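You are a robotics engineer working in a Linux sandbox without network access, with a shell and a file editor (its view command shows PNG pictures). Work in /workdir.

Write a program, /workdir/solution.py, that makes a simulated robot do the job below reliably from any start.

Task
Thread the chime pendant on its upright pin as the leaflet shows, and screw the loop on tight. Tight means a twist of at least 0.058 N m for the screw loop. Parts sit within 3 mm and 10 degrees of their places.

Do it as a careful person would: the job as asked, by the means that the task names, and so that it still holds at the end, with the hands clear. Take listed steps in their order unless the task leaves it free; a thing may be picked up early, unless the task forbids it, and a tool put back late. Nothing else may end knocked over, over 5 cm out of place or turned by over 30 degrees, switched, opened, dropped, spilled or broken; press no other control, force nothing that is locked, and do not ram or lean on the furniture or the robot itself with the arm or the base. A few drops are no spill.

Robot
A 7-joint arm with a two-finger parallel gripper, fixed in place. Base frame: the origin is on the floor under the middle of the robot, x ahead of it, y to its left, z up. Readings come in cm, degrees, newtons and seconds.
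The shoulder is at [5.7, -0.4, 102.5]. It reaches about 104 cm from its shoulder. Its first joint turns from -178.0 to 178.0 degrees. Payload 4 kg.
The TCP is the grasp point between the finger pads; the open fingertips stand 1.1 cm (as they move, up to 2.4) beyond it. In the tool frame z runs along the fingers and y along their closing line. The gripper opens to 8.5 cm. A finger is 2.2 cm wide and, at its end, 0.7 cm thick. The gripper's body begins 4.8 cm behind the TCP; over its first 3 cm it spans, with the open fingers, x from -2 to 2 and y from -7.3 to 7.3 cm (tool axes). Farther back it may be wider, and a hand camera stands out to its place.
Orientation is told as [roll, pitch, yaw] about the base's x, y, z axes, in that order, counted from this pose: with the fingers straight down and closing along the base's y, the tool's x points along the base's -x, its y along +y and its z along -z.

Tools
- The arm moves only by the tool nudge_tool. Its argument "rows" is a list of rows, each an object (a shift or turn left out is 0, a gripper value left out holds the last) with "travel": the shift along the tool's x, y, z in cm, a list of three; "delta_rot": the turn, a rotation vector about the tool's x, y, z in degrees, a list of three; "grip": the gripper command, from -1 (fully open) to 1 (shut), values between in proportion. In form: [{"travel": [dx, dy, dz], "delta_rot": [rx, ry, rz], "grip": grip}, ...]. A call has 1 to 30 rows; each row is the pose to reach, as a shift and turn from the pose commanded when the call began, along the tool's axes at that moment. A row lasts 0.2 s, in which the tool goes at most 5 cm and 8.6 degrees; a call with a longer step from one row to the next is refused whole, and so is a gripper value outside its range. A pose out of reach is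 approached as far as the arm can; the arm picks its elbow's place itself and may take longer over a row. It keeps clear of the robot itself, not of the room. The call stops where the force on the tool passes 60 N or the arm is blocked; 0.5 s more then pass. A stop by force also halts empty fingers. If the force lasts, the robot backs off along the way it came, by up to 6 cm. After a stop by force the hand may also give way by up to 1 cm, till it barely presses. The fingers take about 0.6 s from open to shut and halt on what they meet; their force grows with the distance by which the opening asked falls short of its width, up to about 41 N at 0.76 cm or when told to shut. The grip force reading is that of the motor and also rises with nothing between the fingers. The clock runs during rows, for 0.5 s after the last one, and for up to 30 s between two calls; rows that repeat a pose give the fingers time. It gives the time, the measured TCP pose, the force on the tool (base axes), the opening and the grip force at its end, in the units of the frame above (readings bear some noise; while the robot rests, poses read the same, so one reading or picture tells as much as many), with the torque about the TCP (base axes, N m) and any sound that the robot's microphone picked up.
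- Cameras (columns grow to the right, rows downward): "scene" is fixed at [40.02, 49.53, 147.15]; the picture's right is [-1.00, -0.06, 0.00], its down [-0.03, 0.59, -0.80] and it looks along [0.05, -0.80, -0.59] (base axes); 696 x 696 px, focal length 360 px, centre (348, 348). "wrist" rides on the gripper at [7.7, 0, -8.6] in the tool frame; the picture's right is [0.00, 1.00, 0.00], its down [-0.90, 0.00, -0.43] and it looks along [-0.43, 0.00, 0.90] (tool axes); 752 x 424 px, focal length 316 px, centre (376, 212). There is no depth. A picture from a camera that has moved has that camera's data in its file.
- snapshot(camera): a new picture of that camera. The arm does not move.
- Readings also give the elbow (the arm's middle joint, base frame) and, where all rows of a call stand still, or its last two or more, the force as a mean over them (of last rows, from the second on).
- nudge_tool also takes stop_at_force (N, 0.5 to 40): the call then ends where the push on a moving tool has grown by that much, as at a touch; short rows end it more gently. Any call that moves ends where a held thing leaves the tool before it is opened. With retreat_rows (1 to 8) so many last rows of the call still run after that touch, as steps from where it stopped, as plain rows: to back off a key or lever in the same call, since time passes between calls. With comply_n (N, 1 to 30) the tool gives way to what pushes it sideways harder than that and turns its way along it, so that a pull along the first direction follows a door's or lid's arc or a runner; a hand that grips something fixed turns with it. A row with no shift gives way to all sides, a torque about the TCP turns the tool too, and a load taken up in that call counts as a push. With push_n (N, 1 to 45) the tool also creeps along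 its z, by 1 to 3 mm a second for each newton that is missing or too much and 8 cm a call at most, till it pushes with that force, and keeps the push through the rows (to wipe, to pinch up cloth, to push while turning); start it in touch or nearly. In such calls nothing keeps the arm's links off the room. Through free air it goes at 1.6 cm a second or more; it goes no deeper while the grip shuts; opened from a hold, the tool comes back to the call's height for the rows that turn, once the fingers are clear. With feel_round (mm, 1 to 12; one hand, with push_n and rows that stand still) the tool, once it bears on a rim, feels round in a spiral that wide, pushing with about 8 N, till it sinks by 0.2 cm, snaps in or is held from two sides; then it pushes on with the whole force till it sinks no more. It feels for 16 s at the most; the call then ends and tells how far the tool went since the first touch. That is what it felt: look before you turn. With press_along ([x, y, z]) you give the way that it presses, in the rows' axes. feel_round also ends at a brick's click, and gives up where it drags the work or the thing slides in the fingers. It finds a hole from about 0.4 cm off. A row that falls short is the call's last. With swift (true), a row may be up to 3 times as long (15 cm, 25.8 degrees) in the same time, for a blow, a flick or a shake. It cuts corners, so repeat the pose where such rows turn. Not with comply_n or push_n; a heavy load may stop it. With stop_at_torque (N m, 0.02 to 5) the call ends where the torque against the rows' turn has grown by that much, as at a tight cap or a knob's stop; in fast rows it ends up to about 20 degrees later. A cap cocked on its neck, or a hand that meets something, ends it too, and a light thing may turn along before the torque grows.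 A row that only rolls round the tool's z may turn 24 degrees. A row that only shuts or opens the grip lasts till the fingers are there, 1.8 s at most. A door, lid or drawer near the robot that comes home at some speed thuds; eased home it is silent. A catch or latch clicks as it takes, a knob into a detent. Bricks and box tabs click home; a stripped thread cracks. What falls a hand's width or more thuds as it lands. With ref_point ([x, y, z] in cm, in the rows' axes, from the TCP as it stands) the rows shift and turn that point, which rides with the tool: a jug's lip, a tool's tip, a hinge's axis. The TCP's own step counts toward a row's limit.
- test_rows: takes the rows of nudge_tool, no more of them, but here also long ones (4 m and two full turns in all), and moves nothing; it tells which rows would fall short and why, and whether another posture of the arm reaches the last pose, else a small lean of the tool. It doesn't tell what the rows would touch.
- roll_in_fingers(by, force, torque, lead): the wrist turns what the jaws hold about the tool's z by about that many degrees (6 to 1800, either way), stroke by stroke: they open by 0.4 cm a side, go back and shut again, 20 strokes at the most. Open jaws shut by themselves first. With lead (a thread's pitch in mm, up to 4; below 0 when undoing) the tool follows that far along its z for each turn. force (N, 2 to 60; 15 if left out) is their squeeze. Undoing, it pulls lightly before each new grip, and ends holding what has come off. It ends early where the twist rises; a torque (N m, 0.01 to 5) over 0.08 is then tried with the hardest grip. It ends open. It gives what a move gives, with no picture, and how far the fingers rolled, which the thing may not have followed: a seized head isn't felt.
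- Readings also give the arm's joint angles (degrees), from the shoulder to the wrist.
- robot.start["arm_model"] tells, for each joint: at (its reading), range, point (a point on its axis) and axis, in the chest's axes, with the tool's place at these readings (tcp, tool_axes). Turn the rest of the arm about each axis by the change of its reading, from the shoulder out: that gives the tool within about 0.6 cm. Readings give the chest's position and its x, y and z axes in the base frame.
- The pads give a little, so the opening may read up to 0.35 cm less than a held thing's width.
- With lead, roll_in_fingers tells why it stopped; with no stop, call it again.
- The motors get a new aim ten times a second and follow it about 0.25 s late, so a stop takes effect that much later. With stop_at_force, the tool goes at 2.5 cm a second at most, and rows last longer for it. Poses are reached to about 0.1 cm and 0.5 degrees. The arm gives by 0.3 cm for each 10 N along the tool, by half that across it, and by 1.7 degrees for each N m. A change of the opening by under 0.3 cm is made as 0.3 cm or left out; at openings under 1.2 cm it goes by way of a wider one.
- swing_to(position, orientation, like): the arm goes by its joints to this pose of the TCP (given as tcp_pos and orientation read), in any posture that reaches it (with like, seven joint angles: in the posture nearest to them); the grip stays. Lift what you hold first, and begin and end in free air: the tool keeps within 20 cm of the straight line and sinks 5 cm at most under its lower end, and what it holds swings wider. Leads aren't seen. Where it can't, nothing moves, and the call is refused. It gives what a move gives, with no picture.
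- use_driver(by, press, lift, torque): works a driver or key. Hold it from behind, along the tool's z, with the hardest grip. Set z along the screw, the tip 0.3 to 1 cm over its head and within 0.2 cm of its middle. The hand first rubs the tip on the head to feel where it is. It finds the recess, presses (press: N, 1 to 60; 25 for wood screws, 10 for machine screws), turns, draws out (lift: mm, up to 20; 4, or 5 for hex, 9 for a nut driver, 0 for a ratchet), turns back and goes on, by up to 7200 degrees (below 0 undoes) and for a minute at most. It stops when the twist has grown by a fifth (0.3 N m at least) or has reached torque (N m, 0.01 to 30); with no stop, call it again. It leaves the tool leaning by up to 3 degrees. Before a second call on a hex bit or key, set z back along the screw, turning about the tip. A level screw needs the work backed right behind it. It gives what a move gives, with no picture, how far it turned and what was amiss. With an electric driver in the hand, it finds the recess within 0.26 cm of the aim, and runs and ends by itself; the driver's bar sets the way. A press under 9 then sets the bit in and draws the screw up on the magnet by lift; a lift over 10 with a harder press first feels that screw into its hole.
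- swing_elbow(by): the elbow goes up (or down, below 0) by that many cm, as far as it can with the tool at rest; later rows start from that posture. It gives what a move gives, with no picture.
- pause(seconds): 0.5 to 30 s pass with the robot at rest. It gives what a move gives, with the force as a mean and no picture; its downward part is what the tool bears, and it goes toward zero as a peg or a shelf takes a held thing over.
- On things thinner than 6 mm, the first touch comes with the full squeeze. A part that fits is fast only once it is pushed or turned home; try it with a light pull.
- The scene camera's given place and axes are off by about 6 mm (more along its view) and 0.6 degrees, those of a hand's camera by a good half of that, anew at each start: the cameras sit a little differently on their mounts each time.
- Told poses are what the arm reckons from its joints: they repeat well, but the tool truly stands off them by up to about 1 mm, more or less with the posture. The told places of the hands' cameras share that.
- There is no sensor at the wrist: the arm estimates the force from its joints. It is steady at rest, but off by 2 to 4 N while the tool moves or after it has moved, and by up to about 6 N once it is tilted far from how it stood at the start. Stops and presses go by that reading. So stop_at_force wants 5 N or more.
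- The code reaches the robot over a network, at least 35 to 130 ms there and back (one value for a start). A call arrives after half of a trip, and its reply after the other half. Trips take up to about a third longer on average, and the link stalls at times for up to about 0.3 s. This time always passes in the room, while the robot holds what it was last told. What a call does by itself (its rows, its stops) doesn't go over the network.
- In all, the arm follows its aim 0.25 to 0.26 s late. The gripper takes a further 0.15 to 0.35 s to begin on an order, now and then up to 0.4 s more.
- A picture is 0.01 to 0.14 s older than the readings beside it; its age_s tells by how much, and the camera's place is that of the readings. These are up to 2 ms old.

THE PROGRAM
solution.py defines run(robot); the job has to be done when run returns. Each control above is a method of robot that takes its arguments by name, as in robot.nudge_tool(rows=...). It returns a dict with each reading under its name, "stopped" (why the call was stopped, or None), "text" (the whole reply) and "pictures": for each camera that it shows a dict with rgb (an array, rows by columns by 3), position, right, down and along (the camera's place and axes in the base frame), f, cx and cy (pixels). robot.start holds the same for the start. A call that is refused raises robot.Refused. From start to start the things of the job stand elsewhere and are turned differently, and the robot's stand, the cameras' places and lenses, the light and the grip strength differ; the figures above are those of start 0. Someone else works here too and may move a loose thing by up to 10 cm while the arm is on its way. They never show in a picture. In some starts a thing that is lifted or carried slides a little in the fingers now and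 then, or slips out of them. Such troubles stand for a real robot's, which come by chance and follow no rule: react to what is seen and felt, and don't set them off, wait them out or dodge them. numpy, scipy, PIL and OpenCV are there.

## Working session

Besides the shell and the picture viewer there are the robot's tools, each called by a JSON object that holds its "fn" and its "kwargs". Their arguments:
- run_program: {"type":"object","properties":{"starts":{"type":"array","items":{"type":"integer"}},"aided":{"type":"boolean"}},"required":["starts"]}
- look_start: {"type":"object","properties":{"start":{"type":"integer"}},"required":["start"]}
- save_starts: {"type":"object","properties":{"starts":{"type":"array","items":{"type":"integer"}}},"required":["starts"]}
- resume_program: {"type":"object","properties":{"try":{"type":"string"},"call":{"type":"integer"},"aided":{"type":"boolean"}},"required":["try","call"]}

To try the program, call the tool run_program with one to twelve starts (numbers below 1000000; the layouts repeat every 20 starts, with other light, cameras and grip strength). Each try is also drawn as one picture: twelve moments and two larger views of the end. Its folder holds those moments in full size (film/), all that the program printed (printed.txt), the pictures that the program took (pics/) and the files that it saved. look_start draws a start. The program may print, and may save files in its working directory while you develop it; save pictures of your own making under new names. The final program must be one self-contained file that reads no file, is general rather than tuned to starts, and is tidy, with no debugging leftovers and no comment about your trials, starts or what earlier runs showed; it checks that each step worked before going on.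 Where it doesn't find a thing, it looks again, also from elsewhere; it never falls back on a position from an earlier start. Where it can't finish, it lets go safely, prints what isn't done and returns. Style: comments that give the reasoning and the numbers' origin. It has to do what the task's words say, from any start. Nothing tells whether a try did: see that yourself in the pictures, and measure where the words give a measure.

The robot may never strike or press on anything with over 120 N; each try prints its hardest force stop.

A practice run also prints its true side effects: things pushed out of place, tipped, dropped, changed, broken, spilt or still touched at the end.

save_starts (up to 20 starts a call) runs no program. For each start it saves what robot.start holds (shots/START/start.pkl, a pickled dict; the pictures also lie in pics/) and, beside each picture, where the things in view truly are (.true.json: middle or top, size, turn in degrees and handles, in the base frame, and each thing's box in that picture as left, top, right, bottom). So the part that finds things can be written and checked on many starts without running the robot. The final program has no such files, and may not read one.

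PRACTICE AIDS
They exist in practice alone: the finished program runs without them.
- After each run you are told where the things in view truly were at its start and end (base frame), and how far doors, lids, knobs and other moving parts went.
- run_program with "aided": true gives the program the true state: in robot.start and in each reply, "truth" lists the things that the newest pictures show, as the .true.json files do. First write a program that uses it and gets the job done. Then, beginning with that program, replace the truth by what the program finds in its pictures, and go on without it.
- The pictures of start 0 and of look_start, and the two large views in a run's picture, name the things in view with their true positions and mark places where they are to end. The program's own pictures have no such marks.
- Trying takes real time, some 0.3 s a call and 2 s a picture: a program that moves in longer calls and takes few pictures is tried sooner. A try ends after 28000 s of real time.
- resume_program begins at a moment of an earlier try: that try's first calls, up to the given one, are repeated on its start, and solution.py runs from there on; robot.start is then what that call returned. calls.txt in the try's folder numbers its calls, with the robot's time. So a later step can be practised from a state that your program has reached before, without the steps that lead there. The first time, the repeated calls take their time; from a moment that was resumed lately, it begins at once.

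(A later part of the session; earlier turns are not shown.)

```bash
cd /workdir; cat p1_vision.py
```

```text
"""Thread the chime pendant on its upright pin and screw the loop on tight.

The hand camera does all the finding. It is first calibrated from a few views of
the bead board. Each part is then found by fitting its outline to the pictures,
gripped from above, aimed at the pin's tip as both appear in one picture, slid
down the pin, and checked in its place. A part that slides in the fingers is set
down and gripped anew; one that falls is looked for, and stood up if it lies.

Lengths are in cm and angles in degrees, in the base frame unless said otherwise.
"""
import contextlib
import itertools
from dataclasses import dataclass, replace

import cv2
import numpy as np
from scipy.optimize import least_squares, minimize
from scipy.sparse import coo_matrix
from scipy.sparse.csgraph import connected_components
from scipy.spatial.transform import Rotation

X, Y, Z = np.eye(3)


class Failure(Exception):
    """The job can't go on; the text says why."""


class Mishap(Exception):
    """A try at a step went wrong, but the step can be begun anew."""


def length(v):
    return np.linalg.norm(v, axis=-1)


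def unit(v):
    return v / length(v)[..., None]


def apart(a, b):
    """Distance between points as seen from above."""
    return length(np.asarray(a)[..., :2] - np.asarray(b)[..., :2])


def at_height(point, z):
    return np.array([point[0], point[1], z])


def turn(axis, angle):
    return Rotation.from_rotvec(np.multiply(axis, angle), degrees=True).as_matrix()


def angle_between(a, b):
    return np.degrees(np.arccos(np.clip(a @ b, -1, 1)))


def bearing(v):
    """The direction of a vector as seen from above."""
    return np.degrees(np.arctan2(v[1], v[0]))


def lattice(*spans):
    """All sums of steps along some directions; a span is (direction, reach, step)."""
    lines = [np.arange(-round(reach / step), round(reach / step) + 1)[:, None] * step * np.asarray(way)
             for way, reach, step in spans]
    return np.array([sum(steps) for steps in itertools.product(*lines)])


# ------------------------------------------------------------------ the kit

def circle(radius, height, n=36):
    t = np.arange(n) * 2 * np.pi / n
    return np.c_[radius * np.cos(t), radius * np.sin(t), np.full(n, height)]


def barrel(*profile):
    """Points of a turned body that is alike at both ends, from (radius, height) pairs."""
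    return np.vstack([circle(r, side * h) for r, h in profile for side in (1, -1)])


@dataclass(frozen=True, eq=False)
class Kind:
    """A kind of part. Its own frame has the origin in its middle and z along its hole.

    The outlines were measured in calibrated close-up pictures of the parts.
    """
    name: str
    width: float
    height: float
    hue: float            # degrees on the colour wheel; None for silver
    tint: tuple           # weights of R, G and B under which it stands out from the felt
    bodies: tuple         # sets of points whose hulls make its silhouette
    rings: tuple          # circular edges seen from above: (style, radius, height, weight)
    toe: float = 0.1      # how far above its foot the fingertips take it
    mouth: float = 0.0    # how far above its foot the hole begins
    under: tuple = None   # its rings as seen from below, where those differ

    @property
    def wide(self):
        return self.width > 3

    @property
    def symmetric(self):
        """Whether it may go on the pin either end first."""
        return self.under is None and self is not LOOP


def bead(name, radius, half, hue, tint):
    body = barrel((radius - 0.12, half), (radius - 0.035, half / 2), (radius - 0.015, 0))
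    return Kind(name, 2 * radius, 2 * half, hue, tint, (body,), (('hole', 0.195, half - 0.11, 0.25),))


GOLD, SILVER = (0.5, 0.5, -1), (0, 0, 1)
CARNELIAN = bead('carnelian bead', 0.65, 0.45, 18, (1, -0.5, -0.5))
LAPIS = bead('lapis bead', 0.65, 0.45, 229, (-0.5, -0.5, 1))
TURQUOISE = bead('turquoise bead', 0.75, 0.5, 184, (-1, 0.5, 0.5))
SPACER = Kind('fluted spacer', 1.4, 0.5, 43, (0.5, 0.5, -0.8),
              (np.vstack([circle(0.62, 0.25), circle(0.53, -0.19)]),), (('hole', 0.23, 0.11, 0.25),), toe=0.0)
BALL = Kind('chime ball', 1.6, 1.4, 41, GOLD, (barrel((0.41, 0.7), (0.56, 0.53), (0.7, 0.28), (0.76, 0)),),
            (('hole', 0.195, 0.57, 0.25),), toe=0.35)
BAND = Kind('gilt band', 4.5, 0.9, 38, GOLD, (barrel((2.27, 0.44)),), (('hole', 1.84, 0.03, 0.75),))
# Cup and cap are the same pierced dome, hollow side up and down: rim, middle ring and hub.
# The fingers take it by its rim, which is 0.5 tall.
HOLLOW = (('wire', 1.99, 0.70, 1.0), ('wire', 1.26, -0.42, 0.5),
          ('disc', 0.455, -0.37, 0.2), ('hole', 0.27, -0.37, 0.1))
DOMED = (('wire', 2.0, -0.24, 1.0), ('wire', 1.26, 0.43, 0.5),
         ('disc', 0.455, 0.71, 0.2), ('hole', 0.22, 0.71, 0.1))
RIM = barrel((2.05, 0.25))
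CUP = Kind('pierced dome (cup)', 4.1, 1.5, None, SILVER, (RIM + 0.5 * Z,), HOLLOW, toe=0.9, under=DOMED)
CAP = Kind('pierced dome (cap)', 4.1, 1.5, None, SILVER, (RIM - 0.5 * Z,), DOMED, mouth=1.15, under=HOLLOW)
# The loop's barrel mirrors the felt, so only its shoulder and its eye show.
EYE = np.vstack([circle(0.6, side)[:, [0, 2, 1]] + [0, 0, 0.55] for side in (0.05, -0.05)])
LOOP = Kind('screw loop', 1.3, 2.3, None, SILVER, (circle(0.6, -0.42), EYE), (), toe=0.2)
# The bright thread at the pin's end, with the origin at its point.
PIN_TIP = Kind('pin', 0.3, 0.0, None, SILVER,
               (np.vstack([circle(0.06, -0.06), circle(0.14, -0.26), circle(0.14, -0.7)]),), ())

# The wooden posts that the parts stand on; an empty one looks much like a gilt part.
POST = Kind('post', 0.9, 0.7, 32, GOLD, (barrel((0.45, 0.35)),), ())
LOOK_ALIKES = (SPACER, BALL, POST)

# Heights above the board's felt. The pin stands on a square block in the board's middle.
TABLE_TOP, POST_TOP, BLOCK_TOP, PIN_TOP = -1.2, POST.height, 1.7, 11.1
BOARD_SIZE, FELT_SIZE, BLOCK_SIZE = (17, 46), (16.5, 45.5), 4
FELT_COLOUR = np.array([0.91, 1.02, 0.98])    # R, G and B in white light

# The leaflet's steps: the part, the height of its foot on the pin, and how far above that it is
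# let go. The fingers don't fit into the cup or the band, hence the larger gaps of ball and cap.
LEAFLET = [(CARNELIAN, 2.0, 0.1), (SPACER, 2.9, 0.1), (CUP, 3.4, 0.15), (BALL, 3.8, 0.9),
           (BAND, 4.5, 0.2), (CAP, 5.1, 0.3), (SPACER, 6.6, 0.15), (TURQUOISE, 7.1, 0.15),
           (LAPIS, 8.1, 0.15), (SPACER, 9.0, 0.15), (CARNELIAN, 9.5, 0.15), (LOOP, 10.4, 0.0)]


@dataclass(eq=False)
class Part:
    kind: Kind
    centre: np.ndarray
    rot: np.ndarray
    score: float = 0.0

    @property
    def tilt(self):
        return angle_between(self.rot[:, 2], Z)

    @property
    def spin(self):
        return bearing(self.rot[:, 0])

    @property
    def upright(self):
        """A bead rests on an end or on its side, so a moderate tilt is only an error of the fit."""
        return self.tilt < (6 if self.kind.wide else 15 if self.kind is BALL else 45)

    @property
    def overturned(self):
        return self.kind.wide and self.tilt > 100

    @property
    def bottom(self):
        return self.centre[2] - (self.kind.height * abs(self.rot[2, 2]) + self.kind.width * length(self.rot[:2, 2])) / 2

    def point(self, height):
        """The point of its axis so far above its foot."""
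        return self.centre + self.rot[:, 2] * (height - self.kind.height / 2)

    def rims(self):
        """Points on the ends of the cylinder that holds it."""
        return self.centre + barrel((self.kind.width / 2, self.kind.height / 2)) @ self.rot.T

    def hides(self, point, eye):
        """Whether it stands between a point and an eye."""
        way, sight = self.centre - point, unit(eye - point)
        return way @ sight > 0 and length(np.cross(way, sight)) < self.kind.width / 2

    def moved(self, origin, rot):
        """The part as it is placed by a frame in which it is given."""
        return replace(self, centre=origin + rot @ self.centre, rot=rot @ self.rot)

    def relative(self, origin, rot):
        return self.moved(-origin @ rot, rot.T)


# ------------------------------------------------------------------ pictures

FINGER_ROW = 250    # picture rows from here on may show the fingers


class View:
    """A hand camera picture and where it was taken.

    mount corrects the told place: a shift and a turn in the camera's own axes. drift is the
    constant by which the camera's told place and the told TCP disagree; balance the colour gains.
    """

    def __init__(self, picture, mount=np.zeros(6), drift=np.zeros(3), balance=np.ones(3)):
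        axes = Rotation.from_matrix(np.array([picture[k] for k in ('right', 'down', 'along')]).T).as_matrix()
        self.eye = np.array(picture['position']) - drift + axes @ mount[:3]
        self.rot = axes @ turn(mount[3:], 1)
        self.f = picture['f']
        self.middle = np.array([picture['cx'], picture['cy']]) - 0.5    # pixel centres
        self.rgb, self.fields = np.float32(picture['rgb'] * balance), {}

    def pixel(self, points):
        q = (points - self.eye) @ self.rot
        return q[..., :2] / np.maximum(q[..., 2:], 0.1) * self.f + self.middle

    def ray(self, pixels):
        return unit(np.c_[(pixels - self.middle) / self.f, np.ones(len(pixels))] @ self.rot.T)

    def shows(self, points, margin=2):
        """Whether points lie in the part of the picture that the fingers never cover."""
        uv = self.pixel(points)
        return ((uv > margin) & (uv < np.array([self.rgb.shape[1], FINGER_ROW]) - margin)).all(-1)

    def plan(self, image, points):
        """An image of this view laid onto a grid of points; NaN where they aren't shown."""
        uv = self.pixel(points).astype(np.float32)
        return np.where(self.shows(points), cv2.remap(image, uv, None, cv2.INTER_LINEAR), np.nan)

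    def edges(self, tint, pixels):
        """The gradient of a tint at some pixels, scaled so that any clear edge gives about 1."""
        if tint not in self.fields:
            grey = cv2.GaussianBlur(self.rgb @ np.float32(tint), (0, 0), 0.6)
            slope = np.dstack([cv2.Scharr(grey, -1, 1, 0), cv2.Scharr(grey, -1, 0, 1)])
            power = (slope ** 2).sum(2)
            grain = 9 * np.median(power)    # three times the usual slope is still noise
            self.fields[tint] = slope / np.sqrt(cv2.GaussianBlur(power, (0, 0), 2.5) + grain)[..., None]
        return cv2.remap(self.fields[tint], pixels.astype(np.float32), None, cv2.INTER_LINEAR)


def calibrate(pictures):
    """The camera's mounting error, under which all rays to each feature meet, and the points where they do."""
    sift = cv2.SIFT_create(1200, contrastThreshold=0.012, enable_precise_upscale=True)
    found = [sift.detectAndCompute(cv2.cvtColor(p['rgb'], cv2.COLOR_RGB2GRAY), None) for p in pictures]
    pixels = [np.array([k.pt for k in keys]) for keys, _ in found]
    first = np.cumsum([0] + [len(p) for p in pixels])
    views = [View(p) for p in pictures]
    links = []
    for i, j in itertools.combinations(range(len(views)), 2):
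        pairs = np.array([(a.queryIdx, a.trainIdx)
                          for a, b in cv2.BFMatcher().knnMatch(found[i][1], found[j][1], k=2)
                          if a.distance < 0.75 * b.distance], int).reshape(-1, 2)
        a, b = pixels[i][pairs[:, 0]], pixels[j][pairs[:, 1]]
        across = np.cross(views[i].ray(a), views[j].ray(b))
        near = np.abs(across @ (views[i].eye - views[j].eye)) < 2 * length(across)
        links.append((pairs + first[[i, j]])[near & (length(a - b) > 4)])    # the fingers stand still
    links = np.vstack(links)
    graph = coo_matrix((np.ones(len(links)), links.T), shape=(first[-1], first[-1]))
    track = connected_components(graph, directed=False)[1]
    camera, pixels = np.repeat(np.arange(len(views)), np.diff(first)), np.vstack(pixels)

    def meet(mount, use):
        """For each ray, the point that is nearest to all of its track, and by how many pixels it misses that."""
        views = [View(p, mount) for p in pictures]
        rays = np.vstack([v.ray(pixels[use & (camera == i)]) for i, v in enumerate(views)])
        eyes = np.array([v.eye for v in views])[camera[use]]
        index = np.unique(track[use], return_inverse=True)[1]
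        square = np.eye(3) - rays[:, :, None] * rays[:, None]
        a, b = np.zeros((index.max() + 1, 3, 3)), np.zeros((index.max() + 1, 3, 1))
        np.add.at(a, index, square)
        np.add.at(b, index, square @ eyes[:, :, None])
        points = np.linalg.solve(a + 1e-9 * np.eye(3), b)[index, :, 0]
        return points, (unit(points - eyes) - rays) * views[0].f

    mount, long = np.zeros(6), np.bincount(track)[track] >= 3
    for limit in (25, 4, 1.5, 1):    # pixels; false matches drop out as the fit closes in
        use = long & ~np.isin(track, track[long][length(meet(mount, long)[1]) > limit])
        if use.sum() < 150:
            raise Failure('the hand camera could not be calibrated')
        # The error is told to be some 0.4 cm and 0.4 degrees, which serves as a weak prior.
        mount = least_squares(lambda m: np.r_[meet(m, use)[1].ravel(), m / 0.4], mount,
                              loss='soft_l1', f_scale=limit / 4).x
    return mount, np.unique(meet(mount, use)[0], axis=0)


# ------------------------------------------------------------------ fitting outlines

CLEAR = 0.7    # a part's own outline scores 1 to 2; on bare felt, outlines stay under 0.4
SURE = 1.1     # and on the edges of some other thing, under this


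def outward(curve):
    """Outward normals of a closed curve of pixels."""
    ahead = np.roll(curve, -1, 0) - np.roll(curve, 1, 0)
    normals = np.c_[ahead[:, 1], -ahead[:, 0]] / (length(ahead)[:, None] + 1e-9)
    return normals * np.sign(((curve - curve.mean(0)) * normals).sum())


def hull(pixels):
    """Evenly spaced pixels on the convex hull of some others."""
    corners = cv2.convexHull(pixels.astype(np.float32))[:, 0]
    corners = np.vstack([corners, corners[:1]]).astype(float)
    run = np.r_[0, np.cumsum(length(np.diff(corners, axis=0)))]
    steps = np.arange(48) / 48 * run[-1]
    return np.c_[np.interp(steps, run, corners[:, 0]), np.interp(steps, run, corners[:, 1])]


def outline(part, view):
    """Pixels on the part's edges, and the weighted directions in which its tint falls off there."""
    kind, rot, rings = part.kind, part.rot, part.kind.rings
    sight = view.eye - part.centre
    facing = unit(sight) @ rot[:, 2]
    if facing < 0 and rings:
        rot, rings = rot * [1, -1, -1], kind.under or rings
    # Open work has a silhouette only in a slanting view, in which its rim shows as a wall.
    solid = np.clip((0.8 - abs(facing)) / 0.3, 0.001, 1) if kind.under else 1
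    pixels, normals = [], []
    for body in kind.bodies:
        curve = hull(view.pixel(part.centre + body @ (part.rot if kind.under else rot).T))
        pixels.append(curve)
        normals.append(outward(curve) * solid / len(curve))
    for style, radius, height, weight in rings:
        curve = view.pixel(part.centre + circle(radius, height, 48 if radius > 1 else 16) @ rot.T)
        out = outward(curve)
        if style == 'wire':    # two edges; with the blur they lie 0.08 to either side
            half = 0.082 * view.f / length(sight)
            pixels += [curve + half * out, curve - half * out]
            normals += [out * weight / len(curve) / 2, -out * weight / len(curve) / 2]
        else:    # seen edge-on, a ring closes up
            pixels.append(curve)
            normals.append(out * (weight if style == 'disc' else -weight) * min(1, 2 * abs(facing)) / len(curve))
    return np.vstack(pixels), np.vstack(normals)


def agreement(part, views, shifts=np.zeros((1, 3))):
    """How well the pictures' edges follow the part's outline, for each small shift of it."""
    total = 0
    for view in views:
        pixels, normals = outline(part, view)
        moved = view.pixel(part.centre + shifts) - view.pixel(part.centre)
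        total = total - (view.edges(part.kind.tint, pixels + moved[:, None]) * normals).sum((1, 2))
    return total / len(views)


def best_shift(part, views, shifts):
    scores = agreement(part, views, shifts)
    return replace(part, centre=part.centre + shifts[scores.argmax()], score=scores.max())


def polish(part, views, ways, axes=()):
    """The best pose nearby, shifting along `ways` and turning about its own `axes` only."""
    ways, axes = np.reshape(ways, (-1, 3)), np.reshape(axes, (-1, 3))
    count = len(ways) + len(axes)

    def posed(x):    # one unit moves the outline by about a pixel
        return replace(part, centre=part.centre + 0.05 * x[:len(ways)] @ ways,
                       rot=part.rot @ turn(x[len(ways):] @ axes, 6 / part.kind.width))

    best = minimize(lambda x: -agreement(posed(x), views)[0], np.zeros(count), method='Nelder-Mead',
                    options=dict(initial_simplex=np.vstack([np.zeros(count), np.eye(count)]),
                                 xatol=0.05, fatol=1e-3))
    return replace(posed(best.x), score=-best.fun)


def fit(part, views, ways, reach, axes=()):
    """Search within `reach` along some directions, then polish."""
    step = 0.06 if len(ways) < 3 else 0.1
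    return polish(best_shift(part, views, lattice(*[(way, reach, step) for way in ways])), views, ways, axes)


def by_hole(ball, view):
    """The ball turned as its hole shows; its outline is too round to tell that.

    The hole is a small dark spot. It scores 0.3 to 1, the shade between highlights about 0.1.
    """
    rots = Rotation.from_euler('yz', list(itertools.product(range(0, 91, 3), range(0, 360, 3))), True).as_matrix()
    size = int(0.9 * view.f / length(view.eye - ball.centre)) | 1
    dark = cv2.morphologyEx(np.log(view.rgb[..., :2].sum(2) + 20), cv2.MORPH_BLACKHAT,
                            cv2.getStructuringElement(cv2.MORPH_ELLIPSE, (size, size)))
    facing = rots[:, :, 2] @ unit(view.eye - ball.centre)
    hole = np.vstack([circle(0.07, 0.6, 4), circle(0.16, 0.6, 8)])
    pixels = view.pixel(ball.centre + np.sign(facing)[:, None, None] * (hole @ rots.transpose(0, 2, 1)))
    scores = np.minimum(np.abs(facing), 0.5) * cv2.remap(dark, np.float32(pixels), None, cv2.INTER_LINEAR).mean(1)
    best = scores.argmax()
    return replace(ball, rot=rots[best] * ([1, 1, 1] if facing[best] > 0 else [1, -1, -1]), score=scores[best])


# ------------------------------------------------------------------ finding things

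def grid(centre, half, step):
    """A level square grid of points."""
    line = np.arange(-half, half + step / 2, step)
    return centre + line[:, None, None] * X + line[None, :, None] * Y


def blend(plans):
    """The mean of several views' plans; 0 where none shows the place."""
    return np.nansum(plans, 0) / np.maximum(np.isfinite(plans).sum(0), 1)


@dataclass
class Board:
    centre: np.ndarray    # on the felt
    yaw: float            # of its short axis, which points away from the robot
    balance: np.ndarray   # colour gains that give the felt its daylight colour

    @property
    def z(self):
        return self.centre[2]

    def local(self, points):
        return (points - self.centre) @ turn(Z, self.yaw)

    def margin(self, points):
        """How far points lie inside the board's edge."""
        return (np.array(BOARD_SIZE) / 2 - np.abs(self.local(points)[..., :2])).min(-1)

    def ground(self, points):
        """The height of what a thing would rest on at some points: block, felt or table."""
        on_block = np.abs(self.local(points)[..., :2]).max(-1) < BLOCK_SIZE / 2
        return self.z + np.select([on_block, self.margin(points) > 0], [BLOCK_TOP, 0], TABLE_TOP)


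def find_board(view):
    """The green felt of the bead board, or None if it isn't wholly in view.

    Its outline is cast onto a level plane; the known size then gives the distance.
    """
    smooth = cv2.blur(view.rgb, (5, 5)) + 1
    green = smooth[..., 1] / np.sqrt(smooth[..., 0] * smooth[..., 2])    # hardly minds warm or cold light
    for level in (1.03, 1.05, 1.015, 1.07, 1.0, 1.09):    # grey gives about 0.99, the felt 0.08 more
        mask = cv2.morphologyEx(np.uint8(green > level), cv2.MORPH_OPEN, np.ones((5, 5)))
        for contour in cv2.findContours(mask, cv2.RETR_EXTERNAL, cv2.CHAIN_APPROX_SIMPLE)[0]:
            pixels = contour[:, 0]
            if cv2.contourArea(contour) < 8000 or pixels.min() < 2 or (pixels + 2 >= mask.shape[::-1]).any():
                continue
            rays = view.ray(pixels)
            flat = np.float32(rays[:, :2] / -rays[:, 2:])
            middle, size, yaw = cv2.minAreaRect(flat)
            depth = FELT_SIZE[1] / max(size)
            if abs(min(size) * depth - FELT_SIZE[0]) < 1.2 and cv2.contourArea(flat) > 0.85 * np.prod(size):
                inside = cv2.drawContours(np.zeros_like(mask), [contour], 0, 1, cv2.FILLED)
                colour = np.median(smooth[inside > 0], axis=0)
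                balance = FELT_COLOUR * colour.mean() / colour
                if balance.max() < 1.5 * balance.min():    # a colour cast is milder; brown wood needs 2
                    return Board(view.eye + depth * np.array([*middle, -1]),
                                 (yaw + (90 if size[0] > size[1] else 0) + 90) % 180 - 90, balance)
    return None


def showing(views, point, radius):
    """The six nearest views that show all of a ball of that radius about a point."""
    views = [v for v in views if v.shows(point, radius * v.f / length(v.eye - point))]
    return sorted(views, key=lambda v: length(v.eye - point))[:6]


def find_leaflet(features, board):
    """Points all over the leaflet, which leans back behind the board; its print gives most features there."""
    x, y, z = board.local(features).T
    on = (x > BOARD_SIZE[0] / 2) & (x < 25) & (np.abs(y) < BOARD_SIZE[1] / 2) & (z > 1)
    if on.sum() < 20:
        return np.empty((0, 3))
    plane = least_squares(lambda p: (p[0] + p[1] * y + p[2] * z - x)[on], [10, 0, 0.5], loss='cauchy', f_scale=0.2).x
    y, z = np.mgrid[y[on].min() - 2:y[on].max() + 2:0.7, TABLE_TOP:22:0.7].reshape(2, -1)
    return board.centre + np.c_[plane[0] + plane[1] * y + plane[2] * z, y, z] @ turn(Z, -board.yaw)


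def find_pin(views, board):
    """The pin's tip, from the views that show it against the felt; against paper it looks dark."""
    def behind(view):
        return guess + (guess - view.eye) * PIN_TOP / (view.eye[2] - guess[2])

    guess = board.centre + PIN_TOP * Z
    views = showing([v for v in views if board.margin(behind(v)) > 1], guess, 0)
    if len(views) < 2:
        return None
    tip = fit(Part(PIN_TIP, guess, np.eye(3)), views, (X, Y), 0.8)
    return tip if tip.score > 0.4 else None    # it is only three pixels wide from here


def colour_spots(kind, views, board):
    """The places on and around the board that stand out most by a kind's colour."""
    step = 0.2
    points = grid(board.centre, 34, step)
    points[..., 2] = board.ground(points) + (POST_TOP + kind.height) / 2
    plans = []
    for view in views:
        hue, saturation, value = cv2.split(cv2.cvtColor(view.rgb, cv2.COLOR_RGB2HSV))
        light = value / (cv2.medianBlur(np.uint8(np.minimum(value, 255)), 61) + np.float32(5))    # against the surroundings
        if kind.hue is None:
            colour = np.clip(light - 1.1, 0, 0.5) * (saturation < 0.25)
        else:
            off = (hue - kind.hue + 180) % 360 - 180
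            colour = np.exp(-(off / 13) ** 2) * np.clip(saturation - 0.2, 0, 0.3) * np.minimum(light, 1.5)
        plans.append(view.plan(np.float32(colour), points))
    colour, cells = blend(plans), kind.width / step
    if kind is BAND:    # its colour peaks in its middle when summed around a circle; that of its wooden bar doesn't
        ring = np.abs(length(grid(0 * Z, 2.4, step)) - 2.05) < 0.3
        colour, cells = cv2.filter2D(colour, -1, ring / ring.sum()), cells / 4
    amount = cv2.GaussianBlur(colour, (0, 0), 0.45 * cells) - cv2.GaussianBlur(colour, (0, 0), 0.9 * cells)
    peaks = (amount == cv2.dilate(amount, np.ones((int(cells) | 1,) * 2))) & (amount > 0.003)
    # The leaflet stands close behind the board, so little room is searched on that side.
    peaks &= (board.margin(points) > -10) & (board.local(points)[..., 0] < BOARD_SIZE[0] / 2 + 1)
    spots = points[peaks][np.argsort(-amount[peaks])]
    return [*spots[board.margin(spots) > 0][:12], *spots[board.margin(spots) <= 0][:4]]


def stances(kind, fallen):
    """The ways in which a part may stand, or also lie once it has fallen."""
    tilts = [0]
    if fallen:
        tilts += [15, 30, 50, 150, 165, 180] if kind.under else [15, 30, 45] if kind is BAND else [45, 90]
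    spins = range(0, 180, 30) if kind is LOOP else [0]
    return [turn(Z, way) @ turn(Y, tilt) @ turn(Z, spin) for tilt in tilts
            for way in (range(0, 360, 30) if tilt % 180 else [0]) for spin in spins]


def has_colour(part, views):
    """Whether the pictures show the kind's colour just inside the part's outline."""
    samples = []
    for view in views:
        pixels, normals = outline(part, view)
        inside = np.float32([pixels - 2 * unit(normals)])
        samples.append(cv2.remap(view.rgb, inside, None, cv2.INTER_LINEAR))
    hue, saturation, _ = cv2.cvtColor(np.median(np.hstack(samples), 1, keepdims=True), cv2.COLOR_RGB2HSV)[0, 0]
    if part.kind.hue is None:
        return saturation < 0.2
    return saturation > 0.2 and abs((hue - part.kind.hue + 180) % 360 - 180) < 12    # gold to carnelian is 24


def examine(kind, views, spot, fallen):
    """The best fit of a kind of part near a spot, or None if there is no such part."""
    views = showing(views, spot, kind.width / 2)
    if len(views) < 2:
        return None
    reach = 1.2 if kind.wide else 0.6
    shifts = lattice((X, reach, 0.12), (Y, reach, 0.12), (Z, 1.8 if fallen else 0.75, 0.15))
    tries = sorted((best_shift(Part(kind, spot, rot), views, shifts) for rot in stances(kind, fallen)),
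                   key=lambda p: -p.score)[:3]
    axes = ([X, Y] if fallen else []) + ([Z] if kind is LOOP else [])
    part = max((polish(p, views, (X, Y, Z), axes) for p in tries), key=lambda p: p.score)
    if part.tilt > 90 and kind.symmetric:
        part.rot = part.rot * [1, -1, -1]
    return part if part.score > CLEAR and has_colour(part, views) else None


def find_parts(kinds, views, board, known, fallen=False):
    """A part for each of the kinds, as far as they are found, apart from the known things."""
    def free(kind, spot, others):    # a small outline may fit on a wide part, but not the other way round
        return all(length(spot - p.centre) > 0.4 * (kind.width + p.kind.width)
                   for p in others if p.kind.wide or not kind.wide)

    def unhidden(spot):    # the views in which no known thing stands before it
        return [v for v in views if not any(p.hides(spot, v.eye) for p in known)]

    def genuine(part):    # a thing's own outline fits it best
        rivals = [examine(kind, unhidden(part.centre), part.centre, fallen and kind is not POST)
                  for kind in LOOK_ALIKES if part.kind in LOOK_ALIKES and kind is not part.kind]
        return all(p.score < part.score or apart(p.centre, part.centre) > 0.6 for p in rivals if p)

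    fits = [examine(kind, unhidden(spot), spot, fallen) for kind in dict.fromkeys(kinds)
            for spot in colour_spots(kind, views, board) if free(kind, spot, known)]
    wanted, found = list(kinds), []
    for part in sorted(filter(None, fits), key=lambda p: -p.score):
        if part.kind in wanted and free(part.kind, part.centre, known + found) and genuine(part):
            wanted.remove(part.kind)
            found.append(part)
    return found


def rested(part, views, board):
    """The part set exactly on what it rests on, since those heights are known better than its own."""
    kind, views = part.kind, showing(views, part.centre, 0)
    if part.upright:
        part = replace(part, rot=turn(Z, part.spin))
    elif kind.wide:
        return part
    levels = np.unique([*board.ground(part.centre + circle(0.5, 0, 8)), board.z + POST_TOP])
    heights = levels + (kind.height if part.upright else kind.width) / 2
    tries = [fit(replace(part, centre=at_height(part.centre, z)), views, (X, Y), 0.4)
             for z in heights if views and abs(z - part.centre[2]) < 0.55]
    return max(tries, key=lambda p: p.score, default=part)


def slide(part, before, after):
    """How far a held part has moved between two views, across the line of sight.

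    The camera rides with the hand, so the part's edges should stay at the same pixels.
    """
    border = cv2.convexHull(np.int32(np.round(outline(part, before)[0])))
    mask = cv2.dilate(cv2.fillConvexPoly(np.zeros(before.rgb.shape[:2], np.uint8), border, 1), np.ones((3, 3)))
    pixels = np.argwhere(mask)[:, ::-1]
    pattern = before.edges(part.kind.tint, pixels[None])[0]
    strong = np.argsort(-length(pattern))[:len(pixels) // 3]
    sight, distance = unit(part.centre - before.eye), length(part.centre - before.eye)
    points = before.eye + before.ray(pixels[strong]) * distance
    across = unit(np.cross(sight, before.rot[:, 0]))    # the jaws allow no shift along their own line
    steps = lattice(([1, 0], 1.0, 0.02), ([0, 1], 0.4, 0.2))
    moved = before.pixel(points + (steps @ [across, sight])[:, None])
    return steps[(after.edges(part.kind.tint, moved) * pattern[strong]).sum((1, 2)).argmax(), 0]
```

```bash
cd /workdir; cat p2_arm.py
```

```text
# ------------------------------------------------------------------ the arm

DOWN = np.diag([-1.0, 1.0, -1.0])      # the tool's axes when roll, pitch and yaw read zero
CAMERA = np.array([7.69, 0, -8.605])   # the hand camera in the tool frame
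PALM = 4.8                             # the gripper's body begins so far behind the TCP
WRIST, ARM_LENGTH = 30.95, 72.6        # from the arm model: TCP to wrist, and wrist to shoulder at most
PLAY = 1.2                             # by so much the fingers open wider than the part they take
TOUCH = 6                              # N; just above the error of the force reading


def attitude(yaw, pitch=0, roll=0):
    """The tool's axes. A pitch below 0 swings the fingers away from the camera's side."""
    return turn(Z, yaw) @ turn(Y, pitch) @ turn(X, roll) @ DOWN


def leaning(rot):
    """Whether the fingers point other than straight down."""
    return angle_between(rot[:, 2], -Z) > 5


def swing(a, b):
    """The turn from axes a to axes b, as a rotation vector in a."""
    return Rotation.from_matrix(a.T @ b).as_rotvec(degrees=True)


def fingertip(opening):
    """How far the fingertips stand beyond the TCP: 1.1 when open, more as their links swing in."""
    return 1.1 + np.sqrt(5.715 ** 2 - (opening / 2 - 0.55) ** 2) - 4.356


def hand_gap(points, position, rot, width):
    """How near some points come to the hand as it closes in, fingers first, on a part of that width."""
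    tip, jaw = fingertip(width), (width + PLAY) / 2
    free = width / 2 if width > 3 else -9    # around a wide part there is room between the jaws
    # Pairs of boxes in the tool frame that are open toward the arm: from and to in x and in y, and to in z.
    back, front, inner, outer, end = np.array([(-1.1, 1.1, free, jaw + 0.7, tip),            # fingers
                                               (-2, 2, free - 1, jaw + 2.7, tip - 3.5),      # their links
                                               (-2, 2, -9, 7.3, -PALM),                      # body
                                               (-6.5, 4.5, -9, 4.6, -7.8),                   # wrist
                                               (0, 10.7, -9, 3, -7.3)]).T                    # camera
    x, y, z = ((points - position) @ rot).T[:, :, None]
    return np.max([back - x, x - front, inner - np.abs(y), np.abs(y) - outer, z - end], axis=0).min()


def grip_command(opening):
    return float(np.clip(1 - 2 * opening / 8.5, -1, 1))


class Arm:
    """Moves to poses in the base frame.

    Rows count from the pose last commanded, which isn't told. `aim` keeps track of it and is
    drawn toward each reading, so that small errors don't add up.
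    """

    def __init__(self, robot):
        self.robot = robot
        self.shoulder = np.array(robot.start['chest position']) + 6 * X
        self.note(robot.start)

    def note(self, reply, aim=None, aim_rot=None):
        self.reply, self.position, self.opening = reply, np.array(reply['tcp_pos']), reply['width']
        self.rot = attitude(*reply['orientation'][::-1])
        self.arrived = (aim is not None and not reply['stopped'] and length(self.position - aim) < 0.35
                        and length(swing(aim_rot, self.rot)) < 1.5)
        self.aim, self.aim_rot = self.position, self.rot
        if self.arrived:
            self.aim = aim + 0.4 * (self.position - aim)
            self.aim_rot = aim_rot @ turn(swing(aim_rot, self.rot), 0.4)

    def azimuth(self, point):
        return bearing(point - self.shoulder)

    def heading(self, position, rot):
        """The yaw counted from the line to the shoulder. The last joint allows 0 to 360, no more."""
        return (bearing(rot[:, 1]) - 90 - self.azimuth(position)) % 360

    def attitude(self, position, heading, pitch=0, roll=0):
        return attitude(self.azimuth(position) + heading, pitch, roll)

    def row(self, position, spin):
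        return {'travel': ((position - self.aim) @ self.aim_rot).tolist(), 'delta_rot': spin.tolist()}

    def reaches(self, position, rot):
        """Whether the arm gets to a pose, with the wrist turning the way that `travel` takes."""
        poses = [*self.halfway(position, rot), (position, rot)]
        return 'would fall short' not in self.robot.test_rows(
            rows=[self.row(p, swing(self.aim_rot, r)) for p, r in poses])['text']

    def halfway(self, position, rot):
        """A pose to pass if the shortest turn could run the last joint into its stop."""
        ends, middle = [self.heading(self.aim, self.aim_rot), self.heading(position, rot)], (self.aim + position) / 2
        return [(middle, self.attitude(middle, np.mean(ends)))] if np.ptp(ends) > 140 else []

    def within_reach(self, position, rot):
        """The position, drawn in toward the shoulder if the arm is too short for it."""
        wrist = position - WRIST * rot[:, 2] - self.shoulder
        excess = length(wrist[:2]) - np.sqrt(max(ARM_LENGTH ** 2 - wrist[2] ** 2, 0))
        return position - max(excess, 0) * unit(at_height(wrist, 0))

    def move(self, *positions, rot=None, opening=None, step=3.5, **options):
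        """One call along straight lines through some positions; tells whether it got there."""
        rot = self.aim_rot if rot is None else rot
        spin, path = swing(self.aim_rot, rot), [self.aim]
        for position in positions:
            count = np.clip(max(length(position - path[-1]) / step, length(spin) / 7), 1, 28 // len(positions))
            path += list(np.linspace(path[-1], position, int(np.ceil(count)) + 1)[1:])
        rows = []
        for position, share in zip(path[1:], np.linspace(0, 1, len(path))[1:]):
            position = self.within_reach(position, self.aim_rot @ turn(spin, share))
            rows.append(self.row(position, spin * share))
        if opening is not None:
            rows[0]['grip'] = grip_command(opening)
        self.note(self.robot.nudge_tool(rows=rows + rows[-1:] * 2, **options), position, rot)
        stopped = self.reply['stopped'] or ''
        if 'passed its limit' in stopped:
            raise Failure('the hand ran into something')
        if 'left the tool' in stopped:
            raise Mishap('it slipped out of the fingers')
        return self.arrived

    def travel(self, position, rot=None, opening=None, step=3.5):
        """A move through free air, which has to arrive."""
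        rot = self.aim_rot if rot is None else rot
        for middle, middle_rot in self.halfway(position, rot):
            self.move(middle, rot=middle_rot)
        if not any(self.move(position, rot=rot, opening=opening, step=step) for _ in range(4)):
            raise Mishap('the arm could not get to where it was needed')

    def settle(self, position):
        """Arrive to within 0.4 mm. The joints stick, so each correction comes with a little hop."""
        self.travel(position, step=1.5)
        for _ in range(4):
            if apart(self.position, position) < 0.04:
                break
            goal = at_height(self.aim + 0.7 * (position - self.position), position[2])
            self.move(goal + 0.3 * Z, goal)

    def feel(self, goal, step=0.4):
        """Gently along a line to a position; False if something is in the way.

        The force reading is noisy, so a touch counts only if it comes again at the same place.
        """
        way, rot, touched = unit(goal - self.aim + 1e-6), self.aim_rot, np.inf
        for _ in range(4):
            arrived = self.move(goal, rot=rot, step=step, stop_at_force=TOUCH)
            left = (goal - self.position) @ way
            if arrived or left < 0.1:
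                return True
            if left > touched - 0.15:
                break
            touched = left
            self.move(goal - (left + 0.3) * way, rot=rot)
        return False

    def rise(self, z):
        if self.position[2] < z:
            self.travel(at_height(self.aim, z))

    def grip(self, opening):
        self.note(self.robot.nudge_tool(rows=[{'grip': grip_command(opening)}]), self.aim, self.aim_rot)

    def twist(self):
        """The torque about the vertical, as a mean over some readings at rest."""
        return np.mean([self.robot.pause(seconds=0.5)['wrist_torque'][2] for _ in range(4)])

    def picture(self):
        return self.robot.snapshot(camera='wrist')['pictures']['wrist']
```

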